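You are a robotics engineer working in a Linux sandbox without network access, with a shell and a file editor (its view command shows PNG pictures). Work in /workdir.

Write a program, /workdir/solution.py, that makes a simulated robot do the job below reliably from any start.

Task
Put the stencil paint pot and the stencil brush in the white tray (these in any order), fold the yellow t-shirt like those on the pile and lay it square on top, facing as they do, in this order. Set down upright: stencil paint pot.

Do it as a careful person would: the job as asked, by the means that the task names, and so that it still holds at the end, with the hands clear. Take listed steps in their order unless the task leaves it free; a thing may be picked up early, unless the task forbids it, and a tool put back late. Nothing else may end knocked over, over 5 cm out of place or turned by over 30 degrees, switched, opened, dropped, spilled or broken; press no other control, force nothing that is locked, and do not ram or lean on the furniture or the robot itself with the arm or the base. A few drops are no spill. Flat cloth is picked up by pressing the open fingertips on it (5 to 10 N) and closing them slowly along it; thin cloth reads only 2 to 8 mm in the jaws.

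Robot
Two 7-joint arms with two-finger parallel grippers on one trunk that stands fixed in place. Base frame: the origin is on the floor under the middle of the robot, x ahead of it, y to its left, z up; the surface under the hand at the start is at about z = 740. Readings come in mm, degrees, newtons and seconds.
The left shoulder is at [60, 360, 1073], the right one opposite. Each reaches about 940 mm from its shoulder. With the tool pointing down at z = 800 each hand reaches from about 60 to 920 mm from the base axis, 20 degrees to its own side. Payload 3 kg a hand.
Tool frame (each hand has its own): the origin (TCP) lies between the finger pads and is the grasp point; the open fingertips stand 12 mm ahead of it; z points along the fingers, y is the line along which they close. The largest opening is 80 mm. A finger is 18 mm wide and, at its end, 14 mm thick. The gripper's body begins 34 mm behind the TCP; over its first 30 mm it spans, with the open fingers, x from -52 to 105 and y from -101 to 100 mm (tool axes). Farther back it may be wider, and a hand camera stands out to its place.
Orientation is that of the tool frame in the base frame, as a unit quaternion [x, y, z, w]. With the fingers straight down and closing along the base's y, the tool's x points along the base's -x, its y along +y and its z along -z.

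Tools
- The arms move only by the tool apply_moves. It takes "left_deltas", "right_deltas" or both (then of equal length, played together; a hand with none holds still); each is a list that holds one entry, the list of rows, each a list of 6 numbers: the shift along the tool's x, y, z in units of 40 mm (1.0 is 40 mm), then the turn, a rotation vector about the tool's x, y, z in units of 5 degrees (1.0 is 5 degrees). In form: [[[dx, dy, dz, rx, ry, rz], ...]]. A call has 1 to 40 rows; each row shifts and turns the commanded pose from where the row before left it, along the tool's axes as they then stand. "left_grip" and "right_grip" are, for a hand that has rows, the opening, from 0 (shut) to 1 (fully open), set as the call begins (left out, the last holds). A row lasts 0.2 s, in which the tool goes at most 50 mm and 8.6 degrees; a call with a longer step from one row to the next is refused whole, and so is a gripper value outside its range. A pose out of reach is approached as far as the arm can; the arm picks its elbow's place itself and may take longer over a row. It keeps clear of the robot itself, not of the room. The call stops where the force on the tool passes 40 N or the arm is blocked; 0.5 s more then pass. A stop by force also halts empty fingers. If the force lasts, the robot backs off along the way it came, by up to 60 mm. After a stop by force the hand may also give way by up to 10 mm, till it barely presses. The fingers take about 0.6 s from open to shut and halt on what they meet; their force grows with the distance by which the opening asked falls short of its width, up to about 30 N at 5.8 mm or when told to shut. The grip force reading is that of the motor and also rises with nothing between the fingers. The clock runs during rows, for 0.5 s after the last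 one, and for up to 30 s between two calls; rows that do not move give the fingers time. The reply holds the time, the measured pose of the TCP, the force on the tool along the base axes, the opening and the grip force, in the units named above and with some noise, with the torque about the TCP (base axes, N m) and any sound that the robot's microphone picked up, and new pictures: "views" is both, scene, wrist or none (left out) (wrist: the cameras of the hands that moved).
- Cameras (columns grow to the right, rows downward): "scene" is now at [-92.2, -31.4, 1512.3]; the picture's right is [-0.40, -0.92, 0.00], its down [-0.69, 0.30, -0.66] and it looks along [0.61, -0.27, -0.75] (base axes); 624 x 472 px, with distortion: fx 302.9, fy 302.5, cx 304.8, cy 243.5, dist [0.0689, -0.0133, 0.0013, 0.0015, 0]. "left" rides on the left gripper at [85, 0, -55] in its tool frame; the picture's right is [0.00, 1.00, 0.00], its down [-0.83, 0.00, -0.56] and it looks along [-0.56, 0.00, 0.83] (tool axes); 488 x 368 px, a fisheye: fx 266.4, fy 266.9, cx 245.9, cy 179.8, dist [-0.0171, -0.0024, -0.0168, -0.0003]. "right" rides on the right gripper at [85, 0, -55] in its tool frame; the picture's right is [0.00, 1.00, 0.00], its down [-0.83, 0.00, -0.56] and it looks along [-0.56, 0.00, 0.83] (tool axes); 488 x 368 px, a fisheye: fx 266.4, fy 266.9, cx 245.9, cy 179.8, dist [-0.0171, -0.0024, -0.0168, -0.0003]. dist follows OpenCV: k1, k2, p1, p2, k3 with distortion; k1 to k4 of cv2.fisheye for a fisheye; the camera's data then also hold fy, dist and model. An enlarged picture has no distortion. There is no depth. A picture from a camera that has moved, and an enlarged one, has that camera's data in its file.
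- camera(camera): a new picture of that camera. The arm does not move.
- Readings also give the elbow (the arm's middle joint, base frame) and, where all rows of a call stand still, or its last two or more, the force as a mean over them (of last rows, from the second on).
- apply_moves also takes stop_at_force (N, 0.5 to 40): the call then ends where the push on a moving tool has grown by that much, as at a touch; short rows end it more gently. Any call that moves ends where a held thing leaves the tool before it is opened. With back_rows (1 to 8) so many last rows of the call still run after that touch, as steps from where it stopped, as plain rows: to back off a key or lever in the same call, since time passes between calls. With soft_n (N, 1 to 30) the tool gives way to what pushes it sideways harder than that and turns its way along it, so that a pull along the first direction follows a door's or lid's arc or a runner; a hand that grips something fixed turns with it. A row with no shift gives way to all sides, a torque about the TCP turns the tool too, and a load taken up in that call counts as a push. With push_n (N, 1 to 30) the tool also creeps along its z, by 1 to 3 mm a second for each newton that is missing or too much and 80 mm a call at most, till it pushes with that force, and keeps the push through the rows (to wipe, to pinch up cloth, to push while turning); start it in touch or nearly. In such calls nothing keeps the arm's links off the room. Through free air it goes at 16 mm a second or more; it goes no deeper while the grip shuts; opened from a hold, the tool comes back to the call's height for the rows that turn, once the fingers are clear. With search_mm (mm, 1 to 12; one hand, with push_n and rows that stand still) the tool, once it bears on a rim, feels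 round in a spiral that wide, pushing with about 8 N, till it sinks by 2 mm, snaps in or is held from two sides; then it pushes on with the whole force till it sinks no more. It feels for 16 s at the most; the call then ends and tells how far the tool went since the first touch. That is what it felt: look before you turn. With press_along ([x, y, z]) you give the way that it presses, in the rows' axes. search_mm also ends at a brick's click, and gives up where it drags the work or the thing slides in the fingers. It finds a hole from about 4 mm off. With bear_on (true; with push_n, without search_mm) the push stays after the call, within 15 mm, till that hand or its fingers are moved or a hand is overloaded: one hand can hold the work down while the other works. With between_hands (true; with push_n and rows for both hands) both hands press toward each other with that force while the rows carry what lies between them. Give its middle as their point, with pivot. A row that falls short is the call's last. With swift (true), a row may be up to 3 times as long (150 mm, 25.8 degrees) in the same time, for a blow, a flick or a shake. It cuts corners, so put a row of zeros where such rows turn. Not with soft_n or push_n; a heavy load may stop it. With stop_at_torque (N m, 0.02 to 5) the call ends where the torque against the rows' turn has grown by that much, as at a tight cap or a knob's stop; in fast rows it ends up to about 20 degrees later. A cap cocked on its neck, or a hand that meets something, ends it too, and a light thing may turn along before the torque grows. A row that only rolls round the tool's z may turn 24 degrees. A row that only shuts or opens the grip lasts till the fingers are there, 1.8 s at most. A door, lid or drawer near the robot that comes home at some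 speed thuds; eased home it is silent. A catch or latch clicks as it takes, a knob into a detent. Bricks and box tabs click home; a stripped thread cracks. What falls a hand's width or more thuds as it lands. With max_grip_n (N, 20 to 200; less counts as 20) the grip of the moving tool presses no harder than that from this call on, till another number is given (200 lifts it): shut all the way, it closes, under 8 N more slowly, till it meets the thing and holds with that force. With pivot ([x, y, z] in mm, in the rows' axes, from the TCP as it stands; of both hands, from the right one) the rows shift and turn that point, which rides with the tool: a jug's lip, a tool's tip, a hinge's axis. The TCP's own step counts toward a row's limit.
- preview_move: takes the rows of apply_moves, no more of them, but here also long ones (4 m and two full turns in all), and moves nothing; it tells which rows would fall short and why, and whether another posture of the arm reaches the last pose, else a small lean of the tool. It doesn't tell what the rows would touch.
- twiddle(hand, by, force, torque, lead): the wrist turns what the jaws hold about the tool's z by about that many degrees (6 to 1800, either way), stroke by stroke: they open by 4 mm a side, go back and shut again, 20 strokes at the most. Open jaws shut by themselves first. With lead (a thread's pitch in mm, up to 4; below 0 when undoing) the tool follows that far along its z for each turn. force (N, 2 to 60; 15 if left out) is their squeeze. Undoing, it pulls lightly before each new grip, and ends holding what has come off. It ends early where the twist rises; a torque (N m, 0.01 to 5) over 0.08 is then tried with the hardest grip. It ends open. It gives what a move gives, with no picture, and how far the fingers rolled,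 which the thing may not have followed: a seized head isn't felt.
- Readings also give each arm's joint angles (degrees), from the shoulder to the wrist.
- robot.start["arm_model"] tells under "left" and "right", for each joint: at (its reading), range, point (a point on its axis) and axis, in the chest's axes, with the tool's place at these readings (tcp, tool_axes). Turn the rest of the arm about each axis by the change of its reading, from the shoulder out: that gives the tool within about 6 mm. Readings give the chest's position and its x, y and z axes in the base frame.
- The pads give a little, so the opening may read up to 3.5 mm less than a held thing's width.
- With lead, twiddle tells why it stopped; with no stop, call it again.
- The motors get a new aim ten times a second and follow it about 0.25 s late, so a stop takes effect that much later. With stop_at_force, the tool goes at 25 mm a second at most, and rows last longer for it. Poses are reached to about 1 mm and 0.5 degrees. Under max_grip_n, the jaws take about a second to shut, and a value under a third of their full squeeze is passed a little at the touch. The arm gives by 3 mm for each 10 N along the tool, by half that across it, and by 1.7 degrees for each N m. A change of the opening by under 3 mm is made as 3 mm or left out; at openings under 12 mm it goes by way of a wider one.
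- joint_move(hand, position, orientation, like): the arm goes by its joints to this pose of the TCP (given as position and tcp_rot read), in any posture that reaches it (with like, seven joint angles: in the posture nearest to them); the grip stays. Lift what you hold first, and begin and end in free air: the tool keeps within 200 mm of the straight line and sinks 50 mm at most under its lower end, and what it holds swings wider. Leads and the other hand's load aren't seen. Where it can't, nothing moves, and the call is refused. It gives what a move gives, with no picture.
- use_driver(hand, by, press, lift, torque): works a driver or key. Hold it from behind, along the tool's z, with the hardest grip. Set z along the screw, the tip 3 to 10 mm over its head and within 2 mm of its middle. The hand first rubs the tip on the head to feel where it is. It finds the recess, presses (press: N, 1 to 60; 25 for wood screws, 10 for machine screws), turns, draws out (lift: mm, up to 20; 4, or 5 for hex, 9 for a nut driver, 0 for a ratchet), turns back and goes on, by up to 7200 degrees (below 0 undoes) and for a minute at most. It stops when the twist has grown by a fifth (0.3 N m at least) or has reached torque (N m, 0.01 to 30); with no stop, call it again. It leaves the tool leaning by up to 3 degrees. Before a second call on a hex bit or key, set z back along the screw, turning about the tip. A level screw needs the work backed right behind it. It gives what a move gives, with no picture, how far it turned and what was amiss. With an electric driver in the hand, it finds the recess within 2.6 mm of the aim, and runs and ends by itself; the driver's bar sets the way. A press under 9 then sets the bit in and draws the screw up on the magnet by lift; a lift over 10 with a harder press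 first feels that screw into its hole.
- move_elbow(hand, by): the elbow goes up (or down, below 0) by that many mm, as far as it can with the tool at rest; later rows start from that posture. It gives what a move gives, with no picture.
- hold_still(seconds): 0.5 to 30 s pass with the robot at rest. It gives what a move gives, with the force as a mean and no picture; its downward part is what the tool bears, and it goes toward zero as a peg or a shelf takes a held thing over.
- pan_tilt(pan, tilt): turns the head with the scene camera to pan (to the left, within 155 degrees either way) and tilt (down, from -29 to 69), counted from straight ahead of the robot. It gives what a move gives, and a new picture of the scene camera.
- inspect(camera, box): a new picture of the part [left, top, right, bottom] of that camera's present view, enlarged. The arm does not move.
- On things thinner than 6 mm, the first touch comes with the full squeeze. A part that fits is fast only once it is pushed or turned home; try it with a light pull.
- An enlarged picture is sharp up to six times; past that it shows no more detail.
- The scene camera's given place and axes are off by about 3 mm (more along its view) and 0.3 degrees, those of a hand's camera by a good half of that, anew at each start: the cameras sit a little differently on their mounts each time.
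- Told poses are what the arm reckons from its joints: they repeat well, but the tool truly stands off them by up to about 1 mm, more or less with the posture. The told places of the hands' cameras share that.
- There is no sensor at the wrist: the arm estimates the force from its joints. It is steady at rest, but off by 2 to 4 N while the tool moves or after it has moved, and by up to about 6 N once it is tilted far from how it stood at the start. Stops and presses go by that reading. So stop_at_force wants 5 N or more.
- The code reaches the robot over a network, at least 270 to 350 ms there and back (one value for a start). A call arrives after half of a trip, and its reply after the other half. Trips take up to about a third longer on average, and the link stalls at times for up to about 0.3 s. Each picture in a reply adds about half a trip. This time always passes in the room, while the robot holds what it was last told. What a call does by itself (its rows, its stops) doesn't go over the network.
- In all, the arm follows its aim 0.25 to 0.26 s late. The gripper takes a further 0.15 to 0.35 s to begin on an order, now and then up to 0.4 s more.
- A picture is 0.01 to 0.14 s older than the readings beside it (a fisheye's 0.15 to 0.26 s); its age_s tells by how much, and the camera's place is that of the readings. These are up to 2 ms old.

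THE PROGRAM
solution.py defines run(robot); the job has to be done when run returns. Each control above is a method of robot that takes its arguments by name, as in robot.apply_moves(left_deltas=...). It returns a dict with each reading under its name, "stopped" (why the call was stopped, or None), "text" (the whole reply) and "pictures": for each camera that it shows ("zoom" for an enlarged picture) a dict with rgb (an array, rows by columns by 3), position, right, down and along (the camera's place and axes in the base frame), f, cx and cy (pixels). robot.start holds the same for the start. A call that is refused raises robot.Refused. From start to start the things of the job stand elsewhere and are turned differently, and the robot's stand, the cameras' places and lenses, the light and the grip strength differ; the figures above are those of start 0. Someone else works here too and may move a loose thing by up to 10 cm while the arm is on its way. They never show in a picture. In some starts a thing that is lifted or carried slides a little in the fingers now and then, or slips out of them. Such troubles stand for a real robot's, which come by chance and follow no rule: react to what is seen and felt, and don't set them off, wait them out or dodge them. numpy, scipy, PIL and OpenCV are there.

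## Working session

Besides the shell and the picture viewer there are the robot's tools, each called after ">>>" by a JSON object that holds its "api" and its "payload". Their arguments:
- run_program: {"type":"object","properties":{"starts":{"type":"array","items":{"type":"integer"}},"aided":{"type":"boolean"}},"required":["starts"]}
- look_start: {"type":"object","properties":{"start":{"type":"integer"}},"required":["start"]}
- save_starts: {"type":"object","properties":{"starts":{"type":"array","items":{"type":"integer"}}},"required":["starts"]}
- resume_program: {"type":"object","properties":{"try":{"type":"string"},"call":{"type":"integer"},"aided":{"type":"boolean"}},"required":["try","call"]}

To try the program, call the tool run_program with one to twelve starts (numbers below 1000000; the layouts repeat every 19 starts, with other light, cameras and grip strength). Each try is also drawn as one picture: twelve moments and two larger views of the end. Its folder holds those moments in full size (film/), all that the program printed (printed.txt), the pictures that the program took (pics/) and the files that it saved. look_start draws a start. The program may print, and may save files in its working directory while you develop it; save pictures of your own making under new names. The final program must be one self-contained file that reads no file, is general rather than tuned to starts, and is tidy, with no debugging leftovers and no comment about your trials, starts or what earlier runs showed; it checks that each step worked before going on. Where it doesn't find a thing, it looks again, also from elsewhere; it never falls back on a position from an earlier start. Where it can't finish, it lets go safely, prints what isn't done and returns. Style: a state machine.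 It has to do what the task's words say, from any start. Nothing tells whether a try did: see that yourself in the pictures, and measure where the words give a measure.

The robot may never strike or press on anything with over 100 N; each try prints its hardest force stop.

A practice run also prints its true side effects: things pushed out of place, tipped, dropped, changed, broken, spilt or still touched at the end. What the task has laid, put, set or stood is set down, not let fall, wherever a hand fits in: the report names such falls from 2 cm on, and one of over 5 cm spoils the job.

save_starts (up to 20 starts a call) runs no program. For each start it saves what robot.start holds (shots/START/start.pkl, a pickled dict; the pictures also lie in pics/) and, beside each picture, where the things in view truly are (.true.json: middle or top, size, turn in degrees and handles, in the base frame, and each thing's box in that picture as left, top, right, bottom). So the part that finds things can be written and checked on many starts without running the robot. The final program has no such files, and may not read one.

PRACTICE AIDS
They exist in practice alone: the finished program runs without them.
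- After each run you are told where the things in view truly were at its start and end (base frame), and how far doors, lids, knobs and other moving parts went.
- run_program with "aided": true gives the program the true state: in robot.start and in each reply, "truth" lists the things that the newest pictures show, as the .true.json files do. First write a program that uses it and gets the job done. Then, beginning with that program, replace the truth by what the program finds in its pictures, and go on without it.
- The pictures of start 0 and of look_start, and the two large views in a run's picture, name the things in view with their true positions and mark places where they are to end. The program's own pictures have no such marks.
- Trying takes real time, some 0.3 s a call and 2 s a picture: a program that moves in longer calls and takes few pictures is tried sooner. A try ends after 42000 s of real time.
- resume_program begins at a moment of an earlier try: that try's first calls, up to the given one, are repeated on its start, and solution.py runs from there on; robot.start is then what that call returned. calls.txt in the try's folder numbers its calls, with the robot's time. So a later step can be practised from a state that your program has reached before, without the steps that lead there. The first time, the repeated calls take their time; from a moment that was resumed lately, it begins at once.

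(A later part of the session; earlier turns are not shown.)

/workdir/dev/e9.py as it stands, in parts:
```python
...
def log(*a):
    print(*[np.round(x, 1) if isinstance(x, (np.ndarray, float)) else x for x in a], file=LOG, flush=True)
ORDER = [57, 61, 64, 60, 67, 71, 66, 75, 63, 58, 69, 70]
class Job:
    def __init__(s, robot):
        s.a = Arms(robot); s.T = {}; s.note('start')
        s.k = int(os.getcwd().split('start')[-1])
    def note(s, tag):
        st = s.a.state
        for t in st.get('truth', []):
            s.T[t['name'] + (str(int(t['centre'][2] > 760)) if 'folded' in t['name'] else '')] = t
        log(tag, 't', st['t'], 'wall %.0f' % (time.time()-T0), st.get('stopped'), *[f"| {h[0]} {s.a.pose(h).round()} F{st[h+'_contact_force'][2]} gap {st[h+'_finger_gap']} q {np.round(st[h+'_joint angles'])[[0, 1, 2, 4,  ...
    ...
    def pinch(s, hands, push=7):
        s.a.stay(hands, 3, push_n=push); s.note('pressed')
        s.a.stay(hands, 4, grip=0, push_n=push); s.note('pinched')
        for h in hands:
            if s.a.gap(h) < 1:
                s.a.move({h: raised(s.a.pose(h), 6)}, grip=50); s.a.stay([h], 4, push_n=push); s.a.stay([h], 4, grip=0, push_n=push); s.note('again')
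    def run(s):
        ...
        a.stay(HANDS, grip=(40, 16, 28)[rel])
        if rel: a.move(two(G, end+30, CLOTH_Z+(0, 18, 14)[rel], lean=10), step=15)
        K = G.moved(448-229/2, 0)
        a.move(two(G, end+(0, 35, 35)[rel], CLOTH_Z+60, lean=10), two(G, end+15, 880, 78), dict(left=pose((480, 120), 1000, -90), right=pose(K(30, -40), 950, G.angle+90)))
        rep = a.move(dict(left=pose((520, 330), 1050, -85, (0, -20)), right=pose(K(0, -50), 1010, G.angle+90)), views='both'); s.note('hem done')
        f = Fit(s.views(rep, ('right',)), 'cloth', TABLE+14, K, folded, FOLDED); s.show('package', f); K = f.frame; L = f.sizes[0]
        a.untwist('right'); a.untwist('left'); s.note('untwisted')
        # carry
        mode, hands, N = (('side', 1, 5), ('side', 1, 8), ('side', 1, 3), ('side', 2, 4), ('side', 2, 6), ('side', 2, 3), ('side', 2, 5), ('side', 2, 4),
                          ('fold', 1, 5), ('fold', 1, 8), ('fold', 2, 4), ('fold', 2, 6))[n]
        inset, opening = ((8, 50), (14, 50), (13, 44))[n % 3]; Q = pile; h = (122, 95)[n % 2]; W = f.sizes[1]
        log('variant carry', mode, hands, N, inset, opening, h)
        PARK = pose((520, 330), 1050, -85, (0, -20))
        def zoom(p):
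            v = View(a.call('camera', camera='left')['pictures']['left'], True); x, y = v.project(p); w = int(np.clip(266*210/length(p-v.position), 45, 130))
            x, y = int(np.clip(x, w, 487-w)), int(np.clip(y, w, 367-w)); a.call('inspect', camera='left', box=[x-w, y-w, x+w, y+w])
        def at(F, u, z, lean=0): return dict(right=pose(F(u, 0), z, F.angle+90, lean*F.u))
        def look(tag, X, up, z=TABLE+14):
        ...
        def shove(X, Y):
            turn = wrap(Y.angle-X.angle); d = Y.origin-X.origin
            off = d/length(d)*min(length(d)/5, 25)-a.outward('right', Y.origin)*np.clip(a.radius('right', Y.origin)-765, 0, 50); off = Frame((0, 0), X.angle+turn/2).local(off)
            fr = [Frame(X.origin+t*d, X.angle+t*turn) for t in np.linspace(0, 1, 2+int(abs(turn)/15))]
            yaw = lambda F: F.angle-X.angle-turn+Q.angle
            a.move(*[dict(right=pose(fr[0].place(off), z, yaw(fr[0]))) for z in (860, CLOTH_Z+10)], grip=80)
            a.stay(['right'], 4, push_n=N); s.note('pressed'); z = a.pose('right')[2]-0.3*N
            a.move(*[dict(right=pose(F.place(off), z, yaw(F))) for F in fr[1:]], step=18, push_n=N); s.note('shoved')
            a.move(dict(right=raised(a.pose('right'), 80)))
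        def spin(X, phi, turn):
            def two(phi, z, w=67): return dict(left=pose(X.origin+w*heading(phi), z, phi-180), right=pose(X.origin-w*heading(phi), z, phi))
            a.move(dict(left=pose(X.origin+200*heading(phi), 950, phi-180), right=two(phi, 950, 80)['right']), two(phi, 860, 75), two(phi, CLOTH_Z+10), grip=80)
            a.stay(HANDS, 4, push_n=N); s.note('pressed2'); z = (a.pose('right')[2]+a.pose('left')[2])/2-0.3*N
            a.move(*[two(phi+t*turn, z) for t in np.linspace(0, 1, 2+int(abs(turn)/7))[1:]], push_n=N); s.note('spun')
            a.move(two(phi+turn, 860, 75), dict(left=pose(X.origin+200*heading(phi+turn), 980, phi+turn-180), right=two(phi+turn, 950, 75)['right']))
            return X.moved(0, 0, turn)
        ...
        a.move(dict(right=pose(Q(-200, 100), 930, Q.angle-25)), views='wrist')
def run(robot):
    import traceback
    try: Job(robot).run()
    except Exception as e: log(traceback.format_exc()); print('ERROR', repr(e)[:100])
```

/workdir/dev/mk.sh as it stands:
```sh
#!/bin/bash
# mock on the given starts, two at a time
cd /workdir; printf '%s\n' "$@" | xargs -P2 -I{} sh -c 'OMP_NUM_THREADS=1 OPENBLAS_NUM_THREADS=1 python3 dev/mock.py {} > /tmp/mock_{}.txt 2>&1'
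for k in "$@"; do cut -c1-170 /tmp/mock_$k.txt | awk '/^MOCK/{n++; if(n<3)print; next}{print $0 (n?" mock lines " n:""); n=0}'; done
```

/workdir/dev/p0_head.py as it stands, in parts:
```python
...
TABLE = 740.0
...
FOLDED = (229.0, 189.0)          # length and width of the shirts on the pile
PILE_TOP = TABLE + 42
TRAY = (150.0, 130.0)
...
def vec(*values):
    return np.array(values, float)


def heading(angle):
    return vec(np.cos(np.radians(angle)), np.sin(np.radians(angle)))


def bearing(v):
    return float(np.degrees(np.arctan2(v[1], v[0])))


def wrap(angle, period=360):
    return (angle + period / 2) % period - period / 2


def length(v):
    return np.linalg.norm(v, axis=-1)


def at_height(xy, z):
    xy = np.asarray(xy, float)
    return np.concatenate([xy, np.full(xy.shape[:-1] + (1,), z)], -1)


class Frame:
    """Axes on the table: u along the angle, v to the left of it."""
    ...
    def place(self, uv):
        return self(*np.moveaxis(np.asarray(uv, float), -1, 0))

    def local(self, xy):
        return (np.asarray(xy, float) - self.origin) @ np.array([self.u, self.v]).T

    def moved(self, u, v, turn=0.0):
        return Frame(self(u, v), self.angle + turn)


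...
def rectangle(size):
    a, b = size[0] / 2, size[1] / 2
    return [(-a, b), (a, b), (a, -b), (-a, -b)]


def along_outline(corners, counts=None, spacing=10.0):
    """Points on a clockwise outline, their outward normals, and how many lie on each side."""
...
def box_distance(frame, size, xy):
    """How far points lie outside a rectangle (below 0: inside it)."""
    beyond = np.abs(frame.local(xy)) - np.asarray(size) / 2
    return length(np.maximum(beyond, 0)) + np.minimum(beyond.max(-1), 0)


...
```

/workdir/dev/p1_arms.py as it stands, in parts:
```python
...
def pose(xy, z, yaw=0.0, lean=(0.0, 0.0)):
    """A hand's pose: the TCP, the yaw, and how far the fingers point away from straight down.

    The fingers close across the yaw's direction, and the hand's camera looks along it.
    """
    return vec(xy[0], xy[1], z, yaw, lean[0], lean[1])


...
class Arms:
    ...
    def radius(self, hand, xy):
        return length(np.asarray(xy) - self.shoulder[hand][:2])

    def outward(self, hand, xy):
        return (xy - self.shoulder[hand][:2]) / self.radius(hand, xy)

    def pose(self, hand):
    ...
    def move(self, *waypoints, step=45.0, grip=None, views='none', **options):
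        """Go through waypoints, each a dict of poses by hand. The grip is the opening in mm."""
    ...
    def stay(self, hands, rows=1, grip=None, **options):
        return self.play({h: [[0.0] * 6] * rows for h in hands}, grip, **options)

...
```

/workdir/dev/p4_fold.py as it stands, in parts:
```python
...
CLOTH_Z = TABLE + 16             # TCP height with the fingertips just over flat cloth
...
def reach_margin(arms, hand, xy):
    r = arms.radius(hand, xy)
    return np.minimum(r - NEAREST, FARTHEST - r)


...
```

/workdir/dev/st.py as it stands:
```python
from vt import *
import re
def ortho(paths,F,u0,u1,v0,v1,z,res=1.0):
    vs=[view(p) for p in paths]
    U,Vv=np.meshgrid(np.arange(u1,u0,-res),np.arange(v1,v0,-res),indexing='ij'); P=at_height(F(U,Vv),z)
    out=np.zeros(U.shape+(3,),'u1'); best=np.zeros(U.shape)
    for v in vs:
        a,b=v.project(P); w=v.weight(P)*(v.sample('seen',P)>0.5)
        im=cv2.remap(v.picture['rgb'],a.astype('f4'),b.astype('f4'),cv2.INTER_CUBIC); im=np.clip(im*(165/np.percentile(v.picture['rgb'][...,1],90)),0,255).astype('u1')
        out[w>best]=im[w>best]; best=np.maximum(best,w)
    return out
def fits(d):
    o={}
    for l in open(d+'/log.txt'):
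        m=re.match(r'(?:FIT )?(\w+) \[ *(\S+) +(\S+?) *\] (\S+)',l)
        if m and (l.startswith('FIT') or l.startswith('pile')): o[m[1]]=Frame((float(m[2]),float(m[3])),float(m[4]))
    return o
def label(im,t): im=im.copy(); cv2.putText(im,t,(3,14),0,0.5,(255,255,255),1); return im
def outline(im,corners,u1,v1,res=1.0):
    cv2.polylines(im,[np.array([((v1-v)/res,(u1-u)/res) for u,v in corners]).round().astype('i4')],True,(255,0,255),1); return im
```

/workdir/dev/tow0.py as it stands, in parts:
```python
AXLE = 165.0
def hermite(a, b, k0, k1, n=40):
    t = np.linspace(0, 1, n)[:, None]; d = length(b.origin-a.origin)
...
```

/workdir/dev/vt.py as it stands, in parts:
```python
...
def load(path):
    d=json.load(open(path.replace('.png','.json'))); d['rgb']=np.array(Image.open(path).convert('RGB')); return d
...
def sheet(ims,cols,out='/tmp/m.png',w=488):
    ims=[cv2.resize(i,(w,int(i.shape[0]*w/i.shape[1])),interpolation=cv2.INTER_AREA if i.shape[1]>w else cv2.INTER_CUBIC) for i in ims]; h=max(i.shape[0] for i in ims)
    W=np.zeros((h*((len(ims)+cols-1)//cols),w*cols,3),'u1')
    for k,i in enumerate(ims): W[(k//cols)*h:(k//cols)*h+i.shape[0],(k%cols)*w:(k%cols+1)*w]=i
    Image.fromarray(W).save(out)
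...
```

View /tmp/m.png

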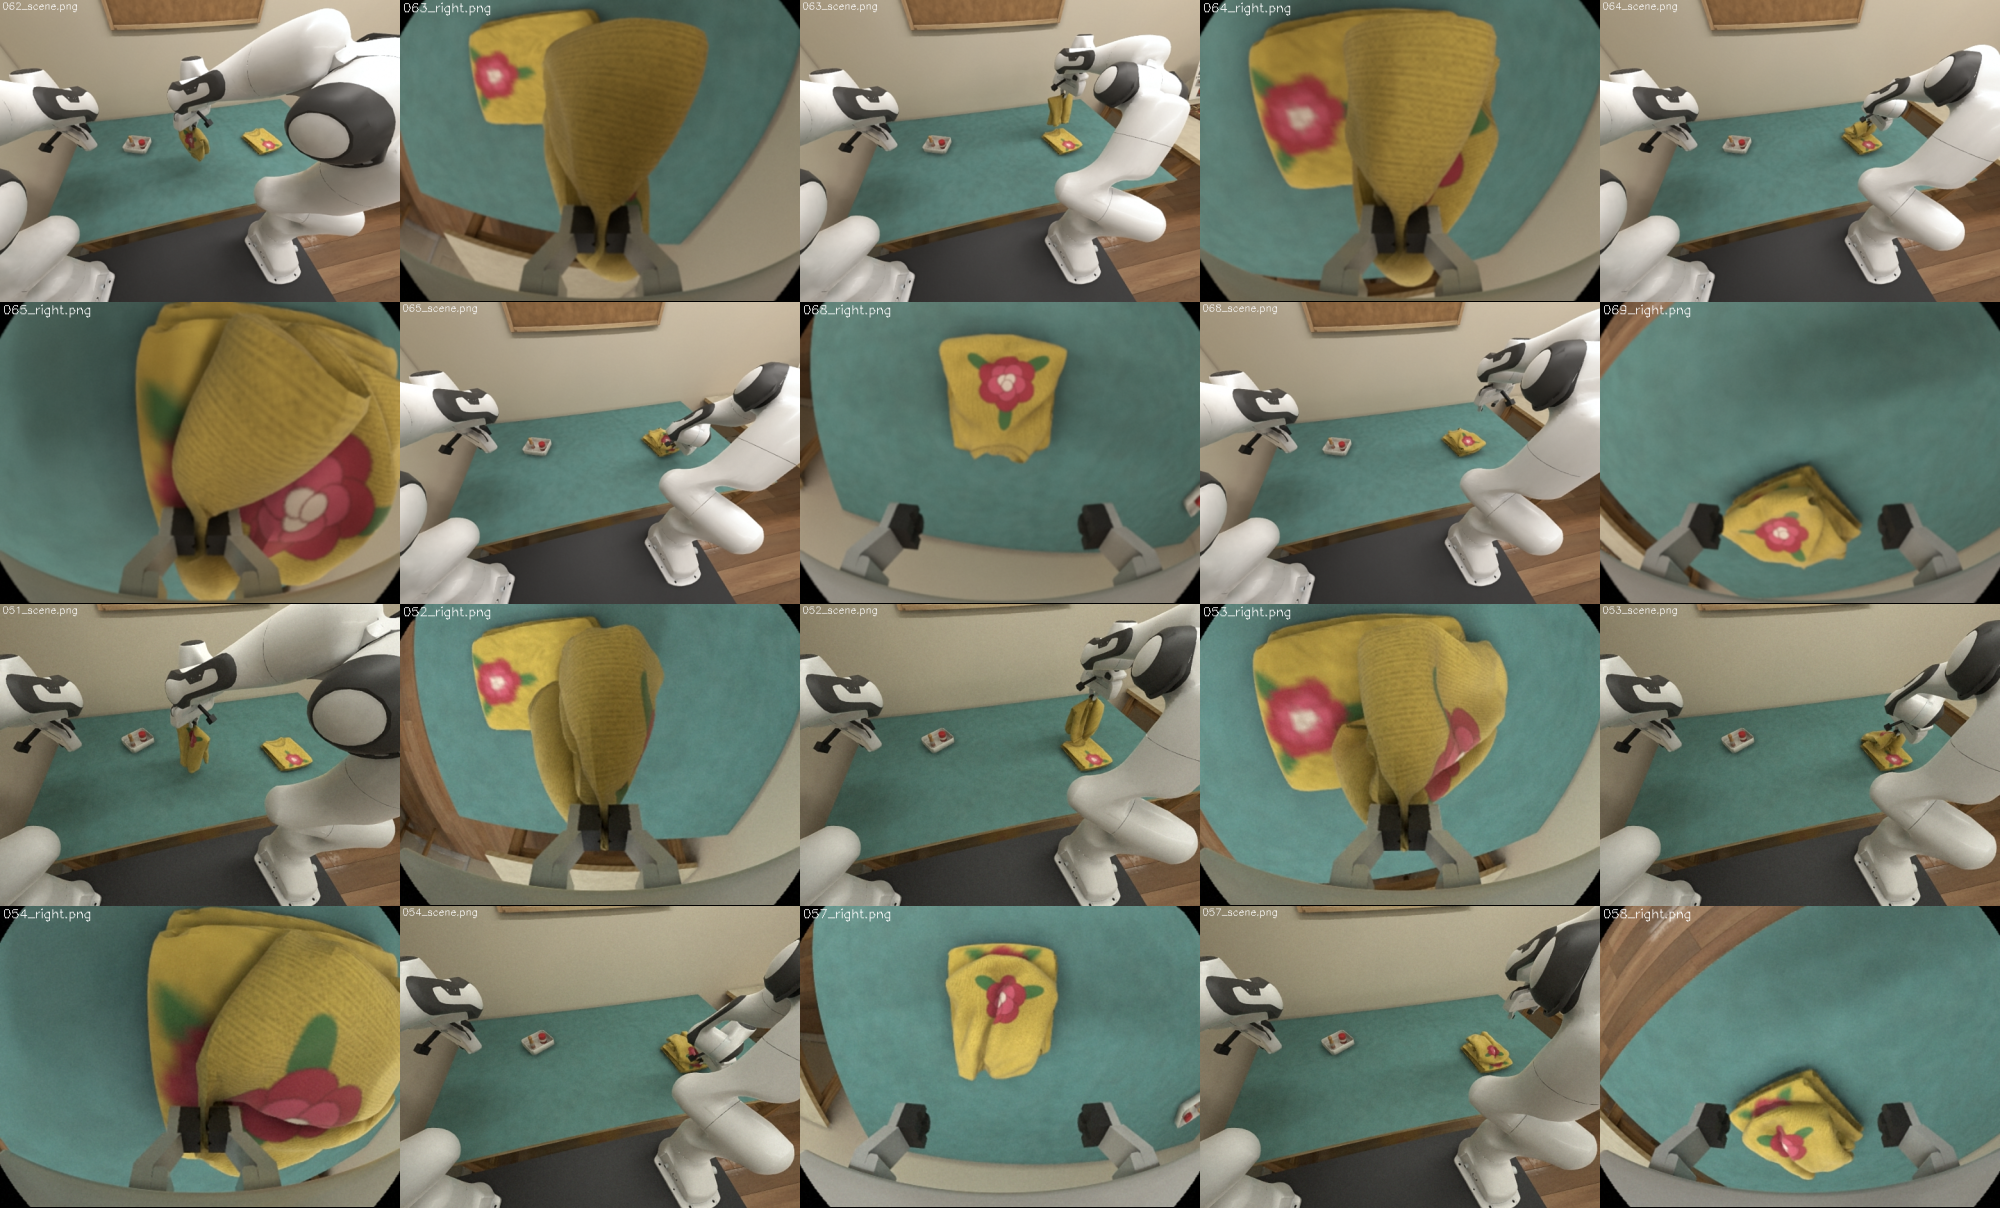

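```bash
cd /workdir/dev; python3 - <<'EOF'
s=open('e9.py').read()
s=s.replace("ORDER = [57, 61, 64, 60, 67, 71, 66, 75, 63, 58, 69, 70]","ORDER = [79, 82, 76, 90, 94, 80, 77, 84, 91, 78, 87, 81]")
a=s.index("        mode, hands, N ="); b=s.index("        PARK =")
s=s[:a]+'''        mode, p1, p2, (inset, opening, tilt) = (('D', 175, 90, (13, 44, 8)), ('D', 175, 60, (8, 50, 0)), ('D', 175, 60, (13, 44, 8)), ('D', 175, 30, (13, 44, 8)), ('D', 175, 85, (13, 44, 0)), ('D', 135, 60, (8, 50, 8)),
            ('C', 0, 0, (13, 44, 8)), ('C', 0, 0, (26, 45, 0)), ('C', 0, 0, (8, 50, 0)),
            ('A', 30, 122, (16, 44, 8)), ('A', 58, 122, (16, 44, 8)), ('A', 30, 155, (13, 40, 14)))[n]
        Q = pile; W = f.sizes[1]; N = 6
        log('variant carry', mode, p1, p2, inset, opening, tilt)
'''+s[b:]
a=s.index("        def spin("); b=s.index("def run(robot)")
s=s[:a]+'''        def clip(p, r=878): return p-a.outward('right', p)*max(0, a.radius('right', p)-r)
        if mode == 'A': T = Q.moved(0, 330 if p2 < 150 else 260)
        elif mode == 'C':
            best = None
            for x in range(420, 700, 20):
              for y in range(-200, 100, 20):
                for ang in range(-75, -15, 10):
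                    X = Frame((x, y), ang); body = along_outline(X.moved(130, 0).place(rectangle((L+260, 190))), spacing=30)[0]
                    merit = 3*min(0, box_distance(Q, FOLDED, body).min()-60, box_distance(tray, TRAY, body).min()-40, reach_margin(a, 'right', X(-L/2, 0)), 840-a.radius('right', X(L/2+240, 0)))-0.1*length(X.origin-K.origin)-0.2*abs(ang-K.angle)
                    if best is None or merit > best[0]: best = (merit, X)
            T = best[1]
        else:
            h1 = clip(Q(p1, 120)); ax1 = clip(Q(p1+15, 285), 860); A1 = Frame(ax1, bearing(h1-ax1)); best = None
            for rho in (200, 300, 450):
              for al in range(-30, 95, 5):
                for extra in (0, 60, 120):
                    sg = 1 if al >= 0 else -1; c = A1(0, -sg*rho); th = np.linspace(A1.angle+al, A1.angle, 2+int(abs(al)*rho/57/18))
                    fr = [Frame(c+sg*rho*heading(t+90), t) for t in th]; X = fr[0].moved(-extra-L/2-58, 0)
                    body = np.r_[along_outline(X.moved(130, 0).place(rectangle((L+260, 190))), spacing=30)[0], [F(AXLE, 100) for F in fr]]
                    merit = 3*min(0, box_distance(tray, TRAY, body).min()-25, reach_margin(a, 'right', X(-L/2, 0)), reach_margin(a, 'right', X.origin), 880-max(a.radius('right', F(AXLE, 0)) for F in fr))-0.03*length(X.origin-K.origin)-0.1*abs(X.angle-K.angle)-abs(al)*60/rho
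                    if best is None or merit > best[0]: best = (merit, X, fr, rho, al, extra)
            T = best[1]; log('plan', best[0], T.origin, T.angle, best[3:], 'A1', Q.local(A1.origin), A1.angle-Q.angle, 'h1', Q.local(h1))
        for i in range(3):
            if length(K.origin-T.origin) < 15 and abs(wrap(K.angle-T.angle)) < 5: break
            shove(K, T); K = look('shove%d' % i, T, False)
        a.move(dict(left=pose((600, 60), 1120, bearing(Q.origin-(600, 60)), 25*heading(bearing(Q.origin-(600, 60))))) if mode == 'A' else dict(left=PARK))
        def observer():
            b = bearing(Q.origin-(640, 60)); a.move(dict(left=pose((640, 60), 1140, b, 22*heading(b))), grip=80)
        F0 = K.moved(p1, W/2-inset, -90) if mode == 'A' else K.moved(inset-L/2, 0)
        a.move(at(F0, 0, 850, tilt), at(F0, 0, CLOTH_Z+10, tilt), grip=opening); s.pinch(['right'])
        if mode == 'A':
            h = p2; E = Q.moved(p1, 0, -90); d = Q.local(T.origin)[1]
            a.move(at(F0, 0, 775, tilt), at(F0, 12, TABLE+0.6*h), at(F0, 55, TABLE+0.9*h), at(F0, 120, TABLE+h, -5), at(F0, d-130, TABLE+h, -10), step=25)
            s.note('rolling'); zoom(at_height(Q(0, d-90), 790))
            a.move(at(E, -80, TABLE+h, -15), step=25); s.note('edge'); zoom(at_height(Q(0, 170), 790))
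            a.move(at(E, -10, TABLE+0.93*h, -15), step=25); s.note('mid'); zoom(at_height(Q(0, 100), 790))
            a.move(at(E, W/2-37, PILE_TOP+55, -15), at(E, W/2-12, PILE_TOP+32, -15), step=25); end = E.moved(W/2-12, 0)
        else:
            h = 110
            a.move(at(F0, 0, 775, tilt), at(F0, 15, TABLE+0.6*h), at(F0, 70, TABLE+0.9*h), at(F0, 150, TABLE+h, -5), at(F0, 250, TABLE+h, -10),
                   at(F0, 330, TABLE+0.9*h, -15), at(F0, L+215-inset, TABLE+80, -15), step=25, views='wrist'); s.note('rolled'); zoom(at_height(F0(330, 0), 770))
            end = Q.moved(-100, 0, 180)
        if mode == 'C':
            a.move(at(F0, L+235, TABLE+130, -10), at(F0, L+230, TABLE+200, -5), at(F0, L+215, TABLE+270), at(F0, L+215, 1045), step=25, views='wrist'); s.note('lifted'); observer(); zoom(at_height(F0(L+215, 0), 930))
            E = Q.moved(0, 0, -180)
            a.move(at(E, -118, 1040), step=30, views='wrist'); s.note('over pile'); zoom(at_height(Q(110, 0), 920))
            a.move(*[at(E, u, PILE_TOP+12+hh, -l) for u, hh, l in ((-115, 205, 10), (-50, 172, 15), (5, 118, 15))], step=22, views='wrist'); s.note('half laid'); zoom(at_height(Q(40, 0), 840))
            a.move(*[at(E, u, PILE_TOP+12+hh, -l) for u, hh, l in ((55, 62, 15), (100, 18, 15))], step=22)
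        if mode == 'D':
            fr = [F.moved(AXLE, 0) for F in best[2]]; A = p2
            tail = [Frame(clip(Q(u, v)), Q.angle+t) for u, v, t in ((p1-3, 70, -97), (p1-12, 20, -101), (p1-28, -0.55*A, -109), (p1-55, -A, -121), (p1/2-10, -A, -140), (30, -0.6*A, -160), (-30, -0.1*A, -176), (-70, 0, -180), (-100, 0, -180))]
            def go(F):
                gap = box_distance(Q, FOLDED, F(-20, np.linspace(-92, 92, 7))).min(); z = np.interp(gap, [25, 90], [PILE_TOP+80, TABLE+70])
                return at(F, 0, min(z, PILE_TOP+np.interp(length(F.origin-end.origin), [0, 30, 150], [30, 47, 80])), -15)
            log('tail', np.array([Q.local(F.origin) for F in tail]).round().tolist())
            a.move(*[go(F) for F in fr[1:]+tail[:2]], step=28, views='wrist'); s.note('corner'); observer(); zoom(at_height(Q(130, 110), 790))
            a.move(*[go(F) for F in tail[2:5]], step=28, views='wrist'); s.note('round'); zoom(at_height(Q(130, 20), 790))
            a.move(*[go(F) for F in tail[5:7]], step=28, views='wrist'); s.note('mid'); zoom(at_height(Q(70, 0), 800))
            a.move(*[go(F) for F in tail[7:]], step=28, views='wrist')
        s.note('laid'); zoom(at_height(Q.origin, 800))
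        a.stay(['right'], grip=30)
        a.move(at(end, 12, PILE_TOP+70, -10), at(end, 0, 950))
        a.move(dict(right=pose(Q(-50, 0), 1050, Q.angle)), views='wrist', grip=80); s.note('end'); zoom(at_height(Q.origin, 800))
        t = s.T['yellow t-shirt']; c = vec(*t['centre'][:2]); X = Frame(c, bearing(vec(*t['neck'][:2])-c)).moved(5, 0)
        log('OFF', Q.local(X.origin), wrap(X.angle-Q.angle), 'pile', [Q.local(s.T[k_]['centre'][:2]).round() for k_ in s.T if 'folded' in k_])
        a.move(dict(right=pose(Q(-200, 100), 930, Q.angle-25)), views='wrist')
'''+s[b:]
s=s.replace("            yaw = lambda F: F.angle-X.angle-turn+Q.angle\n","            yaw = lambda F: F.angle\n")
s=s.replace("class Job:","AXLE = 165.0\nclass Job:")
open('e10.py','w').write(s)
EOF
cat p0_head.py p1_arms.py p2_see.py p3_find.py p4_fold.py e10.py > ../solution.py; ./mk.sh 79 82 76 90 94 80 77 84 91 78 87 81; grep -hE '^plan|^tail' /tmp/mock/x_start{79,82,76,90,94,80}/log.txt | cut -c1-220
```

```text
start 79 calls 79 t 152
start 82 calls 79 t 146
start 76 calls 74 t 139
start 90 calls 79 t 141
start 94 calls 79 t 144
start 80 calls 79 t 142
start 77 calls 79 t 146
start 84 calls 74 t 136
start 91 calls 73 t 133
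start 78 calls 75 t 137
start 87 calls 76 t 136
start 81 calls 75 t 135
plan -49.8 [390.6 113.3] -24.6 (450, 70, 120) A1 [123.1 289.6] -92.4 h1 [116.6 134.7]
tail [[104.0, 91.0], [90.0, 47.0], [65.0, -13.0], [46.0, -52.0], [38.0, -68.0], [30.0, -54.0], [-30.0, -9.0], [-70.0, -0.0], [-100.0, 0.0]]
plan -55.5 [ 821.2 -129.8] -69.2 (450, 30, 0) A1 [115.6 282.1] -86.2 h1 [125.7 126.9]
tail [[118.0, 81.0], [108.0, 34.0], [93.0, -16.0], [83.0, -47.0], [78.0, -60.0], [30.0, -36.0], [-30.0, -6.0], [-70.0, -0.0], [-100.0, -0.0]]
plan -26.3 [ 798.3 -199.9] -67.1 (300, 50, 0) A1 [190. 285.] -95.2 h1 [175. 120.]
tail [[172.0, 70.0], [163.0, 20.0], [147.0, -33.0], [120.0, -60.0], [78.0, -60.0], [30.0, -36.0], [-30.0, -6.0], [-70.0, 0.0], [-100.0, -0.0]]
plan -1.8 [ 501.7 -138. ] -67.1 (200, 0, 0) A1 [190. 285.] -95.2 h1 [175. 120.]
tail [[172.0, 70.0], [163.0, 20.0], [147.0, -16.0], [120.0, -30.0], [78.0, -30.0], [30.0, -18.0], [-30.0, -3.0], [-70.0, -0.0], [-100.0, -0.0]]
plan -22.4 [628.5  38.7] -51.2 (200, 45, 0) A1 [190. 285.] -95.2 h1 [175. 120.]
tail [[172.0, 70.0], [163.0, 20.0], [147.0, -47.0], [120.0, -85.0], [77.0, -85.0], [30.0, -51.0], [-30.0, -9.0], [-70.0, 0.0], [-100.0, -0.0]]
plan -3.0 [ 537.6 -139. ] -58.2 (450, 10, 60) A1 [150. 285.] -95.2 h1 [135. 120.]
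tail [[132.0, 70.0], [123.0, 20.0], [107.0, -33.0], [80.0, -60.0], [57.0, -60.0], [30.0, -36.0], [-30.0, -6.0], [-70.0, 0.0], [-100.0, -0.0]]
```

>>> {"api": "run_program", "payload": {"starts": [79,82,76,90,94,80,77,84,91,78,87,81], "aided": true}}

```text
start 79: the program ran to its end; ended at 192 s after 79 calls; force stops 0; side effects: none; picture: runs/015_start79/film.png
truly, at the start (base frame, mm): stencil paint pot middle [471.0, 50.0, 766.0], turned -8.0 degrees; white tray inside top [819.0, 114.0, 744.0], turned -71.0 degrees; stencil brush middle [609.0, 90.0, 782.0], turned -15.0 degrees; yellow t-shirt middle [678.0, -316.0, 742.0], its own corners (two of the hem, then the upper outer ends) [[430.0, -176.0, 742.0], [466.0, -507.0, 742.0], [820.0, -554.0, 743.0], [764.0, -53.0, 743.0]], the middle of its top edge [880.0, -294.0, 742.0], 100% lying open; white tray middle [819.0, 114.0, 760.0], turned -71.0 degrees
truly, at the end (base frame, mm): stencil paint pot middle [835.0, 82.0, 770.0], turned -9.0 degrees; white tray inside top [819.0, 114.0, 744.0], turned -71.0 degrees; stencil brush middle [805.0, 151.0, 786.0], turned -15.0 degrees; yellow t-shirt middle [776.0, -733.0, 794.0], its own corners (two of the hem, then the upper outer ends) [[873.0, -696.0, 787.0], [872.0, -775.0, 791.0], [784.0, -709.0, 794.0], [821.0, -790.0, 804.0]], the middle of its top edge [893.0, -733.0, 783.0], 28% lying open; folded yellow t-shirt middle [781.0, -737.0, 771.0], turned -92.0 degrees; folded yellow t-shirt middle [791.0, -736.0, 750.0], turned -95.0 degrees; white tray middle [819.0, 114.0, 760.0], turned -71.0 degrees

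start 82: the program ran to its end; ended at 205 s after 85 calls; force stops 0; side effects: none; picture: runs/015_start82/film.png
truly, at the start (base frame, mm): stencil paint pot middle [473.0, 173.0, 766.0], turned -66.0 degrees; white tray inside top [731.0, 85.0, 744.0], turned -172.0 degrees; stencil brush middle [592.0, 1.0, 782.0], turned 94.0 degrees; yellow t-shirt middle [687.0, -309.0, 742.0], its own corners (two of the hem, then the upper outer ends) [[444.0, -161.0, 742.0], [469.0, -493.0, 742.0], [821.0, -552.0, 743.0], [783.0, -49.0, 743.0]], the middle of its top edge [890.0, -294.0, 742.0], 100% lying open; white tray middle [731.0, 85.0, 760.0], turned -172.0 degrees
truly, at the end (base frame, mm): stencil paint pot middle [699.0, 81.0, 770.0], turned -71.0 degrees; white tray inside top [731.0, 85.0, 744.0], turned -172.0 degrees; stencil brush middle [768.0, 90.0, 786.0], turned 94.0 degrees; yellow t-shirt middle [723.0, -771.0, 794.0], its own corners (two of the hem, then the upper outer ends) [[827.0, -766.0, 787.0], [808.0, -828.0, 794.0], [745.0, -743.0, 794.0], [754.0, -837.0, 801.0]], the middle of its top edge [836.0, -791.0, 784.0], 28% lying open; folded yellow t-shirt middle [729.0, -771.0, 771.0], turned -104.0 degrees; folded yellow t-shirt middle [739.0, -770.0, 750.0], turned -106.0 degrees; white tray middle [731.0, 85.0, 760.0], turned -172.0 degrees

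start 76: the program ran to its end; ended at 190 s after 74 calls; force stops 0; side effects: none; picture: runs/015_start76/film.png
truly, at the start (base frame, mm): stencil paint pot middle [577.0, 28.0, 766.0], turned 112.0 degrees; white tray inside top [755.0, 34.0, 744.0], turned -117.0 degrees; stencil brush middle [429.0, -153.0, 782.0], turned -145.0 degrees; yellow t-shirt middle [660.0, -396.0, 742.0], its own corners (two of the hem, then the upper outer ends) [[423.0, -236.0, 742.0], [433.0, -569.0, 742.0], [781.0, -645.0, 743.0], [767.0, -140.0, 743.0]], the middle of its top edge [862.0, -390.0, 742.0], 100% lying open; white tray middle [755.0, 34.0, 760.0], turned -117.0 degrees
truly, at the end (base frame, mm): stencil paint pot middle [740.0, 6.0, 770.0], turned 112.0 degrees; white tray inside top [755.0, 36.0, 744.0], turned -117.0 degrees; stencil brush middle [774.0, 69.0, 786.0], turned -146.0 degrees; yellow t-shirt middle [557.0, -811.0, 793.0], its own corners (two of the hem, then the upper outer ends) [[654.0, -830.0, 792.0], [625.0, -891.0, 792.0], [574.0, -796.0, 793.0], [569.0, -881.0, 799.0]], the middle of its top edge [666.0, -847.0, 783.0], 28% lying open; folded yellow t-shirt middle [572.0, -803.0, 771.0], turned -112.0 degrees; folded yellow t-shirt middle [581.0, -799.0, 750.0], turned -115.0 degrees; white tray middle [755.0, 36.0, 760.0], turned -117.0 degrees

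start 90: the program ran to its end; ended at 200 s after 91 calls; force stops 0; side effects: stencil brush was let fall 5 cm into its place; picture: runs/015_start90/film.png
truly, at the start (base frame, mm): stencil paint pot middle [637.0, -23.0, 766.0], turned 65.0 degrees; white tray inside top [681.0, 295.0, 744.0], turned -145.0 degrees; stencil brush middle [486.0, -1.0, 782.0], turned 99.0 degrees; yellow t-shirt middle [672.0, -275.0, 742.0], its own corners (two of the hem, then the upper outer ends) [[417.0, -148.0, 742.0], [470.0, -476.0, 742.0], [826.0, -505.0, 743.0], [745.0, -7.0, 743.0]], the middle of its top edge [872.0, -242.0, 742.0], 100% lying open; white tray middle [681.0, 295.0, 760.0], turned -145.0 degrees
truly, at the end (base frame, mm): stencil paint pot middle [654.0, 275.0, 770.0], turned 64.0 degrees; white tray inside top [681.0, 295.0, 744.0], turned -145.0 degrees; stencil brush middle [575.0, 41.0, 753.0], turned -172.0 degrees; yellow t-shirt middle [522.0, -648.0, 793.0], its own corners (two of the hem, then the upper outer ends) [[588.0, -578.0, 789.0], [626.0, -628.0, 790.0], [515.0, -609.0, 790.0], [589.0, -682.0, 797.0]], the middle of its top edge [627.0, -594.0, 783.0], 29% lying open; folded yellow t-shirt middle [534.0, -635.0, 771.0], turned -62.0 degrees; folded yellow t-shirt middle [541.0, -631.0, 750.0], turned -65.0 degrees

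start 94: the program ran to its end; ended at 197 s after 85 calls; force stops 1, the hardest at 40 N; side effects: none; picture: runs/015_start94/film.png
truly, at the start (base frame, mm): stencil paint pot middle [571.0, 301.0, 766.0], turned -41.0 degrees; white tray inside top [774.0, 204.0, 744.0], turned -103.0 degrees; stencil brush middle [494.0, 77.0, 782.0], turned 169.0 degrees; yellow t-shirt middle [689.0, -230.0, 742.0], its own corners (two of the hem, then the upper outer ends) [[460.0, -61.0, 742.0], [456.0, -394.0, 742.0], [801.0, -484.0, 743.0], [807.0, 21.0, 743.0]], the middle of its top edge [892.0, -233.0, 742.0], 100% lying open; white tray middle [774.0, 204.0, 760.0], turned -103.0 degrees; folded yellow t-shirt middle [583.0, -522.0, 771.0], turned -91.0 degrees; folded yellow t-shirt middle [593.0, -520.0, 750.0], turned -93.0 degrees
truly, at the end (base frame, mm): stencil paint pot middle [768.0, 171.0, 770.0], turned -41.0 degrees; white tray inside top [774.0, 204.0, 744.0], turned -103.0 degrees; stencil brush middle [782.0, 241.0, 786.0], turned 170.0 degrees; yellow t-shirt middle [570.0, -537.0, 793.0], its own corners (two of the hem, then the upper outer ends) [[661.0, -513.0, 784.0], [648.0, -609.0, 788.0], [590.0, -499.0, 791.0], [609.0, -607.0, 807.0]], the middle of its top edge [694.0, -546.0, 783.0], 28% lying open; folded yellow t-shirt middle [583.0, -522.0, 771.0], turned -91.0 degrees; folded yellow t-shirt middle [593.0, -520.0, 750.0], turned -93.0 degrees; white tray middle [774.0, 204.0, 760.0], turned -103.0 degrees

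start 80: the program ran to its end; ended at 186 s after 79 calls; force stops 0; side effects: none; picture: runs/015_start80/film.png
truly, at the start (base frame, mm): stencil paint pot middle [642.0, 60.0, 766.0], turned -145.0 degrees; white tray inside top [805.0, 196.0, 744.0], turned -98.0 degrees; stencil brush middle [578.0, 274.0, 782.0], turned -46.0 degrees; yellow t-shirt middle [657.0, -246.0, 742.0], its own corners (two of the hem, then the upper outer ends) [[425.0, -80.0, 742.0], [426.0, -413.0, 742.0], [772.0, -498.0, 743.0], [771.0, 7.0, 743.0]], the middle of its top edge [860.0, -245.0, 742.0], 100% lying open; white tray middle [805.0, 196.0, 760.0], turned -98.0 degrees
truly, at the end (base frame, mm): stencil paint pot middle [801.0, 163.0, 770.0], turned -145.0 degrees; white tray inside top [805.0, 196.0, 744.0], turned -98.0 degrees; stencil brush middle [810.0, 234.0, 786.0], turned -45.0 degrees; yellow t-shirt middle [687.0, -727.0, 793.0], its own corners (two of the hem, then the upper outer ends) [[746.0, -635.0, 788.0], [798.0, -722.0, 790.0], [677.0, -696.0, 794.0], [753.0, -759.0, 798.0]], the middle of its top edge [784.0, -664.0, 783.0], 29% lying open; folded yellow t-shirt middle [690.0, -726.0, 771.0], turned -63.0 degrees; folded yellow t-shirt middle [697.0, -721.0, 750.0], turned -66.0 degrees; white tray middle [805.0, 196.0, 760.0], turned -98.0 degrees

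start 77: the program ran to its end; ended at 186 s after 74 calls; force stops 0; side effects: none; picture: runs/015_start77/film.png
truly, at the start (base frame, mm): stencil paint pot middle [467.0, 76.0, 766.0], turned 13.0 degrees; white tray inside top [764.0, 139.0, 744.0], turned -107.0 degrees; stencil brush middle [599.0, 117.0, 782.0], turned 178.0 degrees; yellow t-shirt middle [671.0, -240.0, 742.0], its own corners (two of the hem, then the upper outer ends) [[408.0, -131.0, 742.0], [484.0, -455.0, 742.0], [840.0, -460.0, 743.0], [725.0, 32.0, 743.0]], the middle of its top edge [869.0, -194.0, 742.0], 100% lying open; white tray middle [764.0, 139.0, 760.0], turned -107.0 degrees; folded yellow t-shirt middle [541.0, -590.0, 771.0], turned -115.0 degrees
truly, at the end (base frame, mm): stencil paint pot middle [755.0, 109.0, 770.0], turned 13.0 degrees; white tray inside top [764.0, 139.0, 744.0], turned -107.0 degrees; stencil brush middle [775.0, 176.0, 786.0], turned 178.0 degrees; yellow t-shirt middle [527.0, -580.0, 800.0], its own corners (two of the hem, then the upper outer ends) [[616.0, -599.0, 792.0], [586.0, -635.0, 786.0], [554.0, -553.0, 797.0], [540.0, -658.0, 806.0]], the middle of its top edge [624.0, -631.0, 783.0], 25% lying open; folded yellow t-shirt middle [541.0, -590.0, 771.0], turned -115.0 degrees; folded yellow t-shirt middle [550.0, -585.0, 750.0], turned -118.0 degrees; white tray middle [764.0, 139.0, 760.0], turned -107.0 degrees

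start 84: the program ran to its end; ended at 170 s after 74 calls; force stops 0; side effects: none; picture: runs/015_start84/film.png
truly, at the start (base frame, mm): stencil paint pot middle [432.0, -70.0, 766.0], turned -68.0 degrees; white tray inside top [739.0, 60.0, 744.0], turned -83.0 degrees; stencil brush middle [530.0, 245.0, 782.0], turned 38.0 degrees; yellow t-shirt middle [743.0, -324.0, 742.0], its own corners (two of the hem, then the upper outer ends) [[504.0, -168.0, 742.0], [520.0, -501.0, 742.0], [870.0, -570.0, 743.0], [846.0, -66.0, 743.0]], the middle of its top edge [946.0, -314.0, 742.0], 100% lying open; white tray middle [739.0, 60.0, 760.0], turned -83.0 degrees
truly, at the end (base frame, mm): stencil paint pot middle [745.0, 26.0, 770.0], turned -69.0 degrees; white tray inside top [739.0, 60.0, 744.0], turned -83.0 degrees; stencil brush middle [734.0, 98.0, 786.0], turned 38.0 degrees; yellow t-shirt middle [578.0, -682.0, 798.0], its own corners (two of the hem, then the upper outer ends) [[669.0, -665.0, 789.0], [650.0, -735.0, 783.0], [605.0, -652.0, 815.0], [622.0, -737.0, 803.0]], the middle of its top edge [699.0, -699.0, 803.0], 25% lying open; folded yellow t-shirt middle [616.0, -688.0, 771.0], turned -95.0 degrees; folded yellow t-shirt middle [626.0, -690.0, 750.0], turned -98.0 degrees; white tray middle [739.0, 60.0, 760.0], turned -83.0 degrees

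start 91: the program ran to its end; ended at 178 s after 74 calls; force stops 0; side effects: none; picture: runs/015_start91/film.png
truly, at the start (base frame, mm): stencil paint pot middle [534.0, 64.0, 766.0], turned -176.0 degrees; white tray inside top [826.0, 153.0, 744.0], turned -79.0 degrees; stencil brush middle [494.0, 182.0, 782.0], turned -126.0 degrees; yellow t-shirt middle [729.0, -266.0, 742.0], its own corners (two of the hem, then the upper outer ends) [[520.0, -72.0, 742.0], [479.0, -402.0, 742.0], [812.0, -530.0, 743.0], [874.0, -29.0, 743.0]], the middle of its top edge [931.0, -290.0, 742.0], 100% lying open; white tray middle [826.0, 153.0, 760.0], turned -79.0 degrees
truly, at the end (base frame, mm): stencil paint pot middle [835.0, 121.0, 770.0], turned -177.0 degrees; white tray inside top [826.0, 153.0, 744.0], turned -79.0 degrees; stencil brush middle [819.0, 190.0, 786.0], turned -126.0 degrees; yellow t-shirt middle [691.0, -689.0, 801.0], its own corners (two of the hem, then the upper outer ends) [[758.0, -616.0, 783.0], [787.0, -708.0, 784.0], [690.0, -637.0, 795.0], [747.0, -712.0, 808.0]], the middle of its top edge [781.0, -645.0, 783.0], 23% lying open; folded yellow t-shirt middle [689.0, -690.0, 771.0], turned -73.0 degrees; folded yellow t-shirt middle [698.0, -679.0, 750.0], turned -76.0 degrees; white tray middle [826.0, 153.0, 760.0], turned -79.0 degrees

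start 78: the program ran to its end; ended at 189 s after 75 calls; force stops 0; side effects: none; picture: runs/015_start78/film.png
truly, at the start (base frame, mm): stencil paint pot middle [426.0, 58.0, 766.0], turned -70.0 degrees; white tray inside top [802.0, 236.0, 744.0], turned -57.0 degrees; stencil brush middle [573.0, 248.0, 782.0], turned -64.0 degrees; yellow t-shirt middle [731.0, -197.0, 742.0], its own corners (two of the hem, then the upper outer ends) [[465.0, -96.0, 742.0], [550.0, -418.0, 742.0], [906.0, -412.0, 743.0], [777.0, 76.0, 743.0]], the middle of its top edge [927.0, -146.0, 742.0], 100% lying open
truly, at the end (base frame, mm): stencil paint pot middle [821.0, 207.0, 770.0], turned -69.0 degrees; white tray inside top [802.0, 236.0, 744.0], turned -57.0 degrees; stencil brush middle [779.0, 267.0, 786.0], turned -64.0 degrees; yellow t-shirt middle [620.0, -678.0, 794.0], its own corners (two of the hem, then the upper outer ends) [[733.0, -684.0, 788.0], [698.0, -758.0, 790.0], [651.0, -639.0, 790.0], [626.0, -739.0, 795.0]], the middle of its top edge [724.0, -713.0, 788.0], 28% lying open; folded yellow t-shirt middle [610.0, -668.0, 771.0], turned -104.0 degrees; folded yellow t-shirt middle [620.0, -667.0, 750.0], turned -107.0 degrees

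start 87: the program ran to its end; ended at 186 s after 81 calls; force stops 0; side effects: none; picture: runs/015_start87/film.png
truly, at the start (base frame, mm): stencil paint pot middle [639.0, 10.0, 766.0], turned 168.0 degrees; white tray inside top [767.0, 199.0, 744.0], turned -112.0 degrees; stencil brush middle [508.0, 241.0, 782.0], turned 101.0 degrees; yellow t-shirt middle [696.0, -222.0, 742.0], its own corners (two of the hem, then the upper outer ends) [[440.0, -97.0, 742.0], [496.0, -425.0, 742.0], [852.0, -451.0, 743.0], [767.0, 46.0, 743.0]], the middle of its top edge [896.0, -187.0, 742.0], 100% lying open; white tray middle [767.0, 199.0, 760.0], turned -112.0 degrees
truly, at the end (base frame, mm): stencil paint pot middle [756.0, 168.0, 770.0], turned 167.0 degrees; white tray inside top [767.0, 199.0, 744.0], turned -112.0 degrees; stencil brush middle [781.0, 233.0, 786.0], turned 101.0 degrees; yellow t-shirt middle [656.0, -622.0, 797.0], its own corners (two of the hem, then the upper outer ends) [[754.0, -613.0, 775.0], [748.0, -689.0, 789.0], [672.0, -591.0, 790.0], [671.0, -686.0, 795.0]], the middle of its top edge [754.0, -629.0, 781.0], 23% lying open; folded yellow t-shirt middle [626.0, -637.0, 771.0], turned -78.0 degrees; folded yellow t-shirt middle [635.0, -624.0, 750.0], turned -79.0 degrees; white tray middle [767.0, 199.0, 760.0], turned -112.0 degrees

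start 81: the program ran to its end; ended at 177 s after 75 calls; force stops 0; side effects: none; picture: runs/015_start81/film.png
truly, at the start (base frame, mm): stencil paint pot middle [559.0, 21.0, 766.0], turned 111.0 degrees; white tray inside top [725.0, 159.0, 744.0], turned -73.0 degrees; stencil brush middle [583.0, 368.0, 782.0], turned -22.0 degrees; yellow t-shirt middle [788.0, -217.0, 742.0], its own corners (two of the hem, then the upper outer ends) [[534.0, -88.0, 742.0], [585.0, -417.0, 742.0], [940.0, -449.0, 743.0], [862.0, 49.0, 743.0]], the middle of its top edge [989.0, -186.0, 742.0], 100% lying open; white tray middle [725.0, 159.0, 760.0], turned -73.0 degrees; folded yellow t-shirt middle [624.0, -537.0, 771.0], turned -100.0 degrees; folded yellow t-shirt middle [634.0, -540.0, 750.0], turned -103.0 degrees
truly, at the end (base frame, mm): stencil paint pot middle [737.0, 125.0, 770.0], turned 111.0 degrees; white tray inside top [725.0, 159.0, 744.0], turned -73.0 degrees; stencil brush middle [713.0, 196.0, 786.0], turned -22.0 degrees; yellow t-shirt middle [644.0, -526.0, 794.0], its own corners (two of the hem, then the upper outer ends) [[757.0, -490.0, 772.0], [713.0, -603.0, 792.0], [673.0, -503.0, 787.0], [686.0, -557.0, 798.0]], the middle of its top edge [741.0, -557.0, 783.0], 27% lying open; folded yellow t-shirt middle [621.0, -551.0, 771.0], turned -104.0 degrees; folded yellow t-shirt middle [633.0, -543.0, 750.0], turned -103.0 degrees; white tray middle [725.0, 159.0, 760.0], turned -73.0 degrees
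```

```bash
cd /workdir; cat > dev/sum.sh <<'EOF'
#!/bin/bash
r=$1; shift
for s in "$@"; do echo "== $s $(grep 'variant carry' /workdir/runs/${r}_start$s/log.txt | cut -c15-)"; grep -E '^OFF|NOTE|again|FIT (package|B)' /workdir/runs/${r}_start$s/log.txt | sed -E 's/array//g; s/FIT (\w+) \[[^]]*\] \S+/\1/; s/PIC \w+ \S+//' | cut -c1-130 | tr '\n' ';' | sed -E 's/ +/ /g';  grep pinched /workdir/runs/${r}_start$s/log.txt | sed -E 's/.*gap ([0-9.]+).*gap ([0-9.]+).*/\1,\2/' | tr '\n' ' '; echo; done
EOF
chmod +x dev/sum.sh; dev/sum.sh 015 79 82 76 90 94 80 77 84 91 78 87 81
cd dev; cat > t11.py <<'EOF'
from st import *
ims=[]
for s in sys.argv[2:]:
    d=f'/workdir/runs/{sys.argv[1]}_start{s}'; Z=sorted(glob.glob(d+'/pics/*_zoom.png')); R=sorted(glob.glob(d+'/pics/*_right.png')); f=fits(d)
    row=[label(cv2.resize(load(z)['rgb'],(250,250),interpolation=cv2.INTER_AREA)[::-1,::-1].copy(),s) for z in Z[-6:]]
    row=[np.zeros((250,250,3),'u1')]*(6-len(row))+row
    ims+=row+[outline(ortho([R[-2]],f['pile'],-150,150,-150,150,795,1.0),rectangle(FOLDED),150,150), load(R[-1])['rgb'][20:320,94:394][::-1,::-1].copy()]
sheet(ims,8,w=250)
EOF
python3 t11.py 015 79 82 76 90 94 80
```

```text
== 79 D 175 90 13 44 8
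B [187.7 191.7 3.4] agree 0.93;package [217.3 189.2] agree 0.99;OFF [-3.8 1.6] 2.1 pile [([-4., -2.]), ([ 6., -1.])];5.2,4.6 2.3,2.9 3.2,2.6 79.8,4.1 
== 82 D 175 60 8 50 0
B [187.5 197.5 -5.5] agree 0.97;package [220.9 201.2] agree 0.97;OFF [-0.2 -3.3] 2.7 pile [([ 1., -2.]), ([10., 1.])];3.7,5.9 2.2,2.2 3.3,3.3 79.9,3.3 
== 76 D 175 60 13 44 8
B [185.4 192.5 -7.2] agree 0.97;package [217. 195.5] agree 0.95;OFF [-10.2 -10.8] 3.1 pile [([-4., 2.]), ([3., 9.])];3.2,3.8 2.3,2.3 2.7,3.2 80.0,4.4 
== 90 D 175 30 13 44 8
B [182.6 188.7 9.1] agree 0.88;package [219.1 191.4] agree 0.99;OFF [-12.6 -4.3] -1.3 pile [([-1., 2.]), ([7., 2.])];5.5,3.6 2.5,2.5 2.7,3.0 79.8,4.2 
== 94 D 175 85 13 44 0
B [191.4 175.8 12.4] agree 0.87;package [220.2 197.6] agree 0.97;OFF [-11.1 -12.7] -3.9 pile [([-3., 3.]), ([7., 5.])];3.1,3.4 2.2,2.5 3.1,2.5 80.1,3.9 
== 80 D 135 60 8 50 8
B [191.3 182.4 2. ] agree 0.94;package [217.7 194.3] agree 1.00;OFF [-2.3 1.1] 6.1 pile [([-4., 0.]), ([4., 1.])];3.4,4.1 2.2,2.2 3.2,2.3 79.9,3.2 
== 77 C 0 0 13 44 8
B [184.7 178.5 8.5] agree 0.91;package [218.3 193.8] agree 1.00;OFF [-13.6 4.8] -2.1 pile [([-2., 2.]), ([ 4., 10.])];6.4,4.0 2.5,2.7 3.3,3.1 16.3,4.6 
== 84 C 0 0 26 45 0
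B [185.2 187. -2.2] agree 0.97;package [223.1 198.4] agree 0.93;OFF [-37.6 4.8] -2.8 pile [([-4., 3.]), ([6., 1.])];5.7,3.6 2.3,2.6 1.8,2.6 15.6,6.5 
== 91 C 0 0 8 50 0
B [178.8 186.8 14.1] agree 0.85;package [218. 192.1] agree 0.99;OFF [4.2 3.1] 8.7 pile [([-3., 2.]), ([ 9., 10.])];6.9,4.0 3.0,2.6 3.3,3.6 16.2,4.3 
== 78 A 30 122 16 44 8
B [185.4 176.1 1. ] agree 0.98;package [221.6 190.5] agree 1.00;OFF [ 14.9 -11.2] -4.9 pile [([-2., -3.]), ([ 7., -0.])];3.6,4.2 2.4,2.4 2.4,2.7 80.1,6.6 
== 87 A 58 122 16 44 8
B [182. 183. -3.1] agree 1.00;package [219.8 189.4] agree 0.95;OFF [35.2 5.5] -18.5 pile [([-2., 0.]), ([10., 10.])];7.0,3.9 2.3,2.3 3.5,3.5 80.0,7.0 
== 81 A 30 155 13 40 14
B [172.8 177.6 -0.9] agree 1.00;package [222.4 183.6] agree 1.00;OFF [18.6 9.4] -7.8 pile [([ -5., -19.]), ([ 6., -9.])];3.6,4.0 3.0,2.9 2.3,2.8 79.6,5.7 
```

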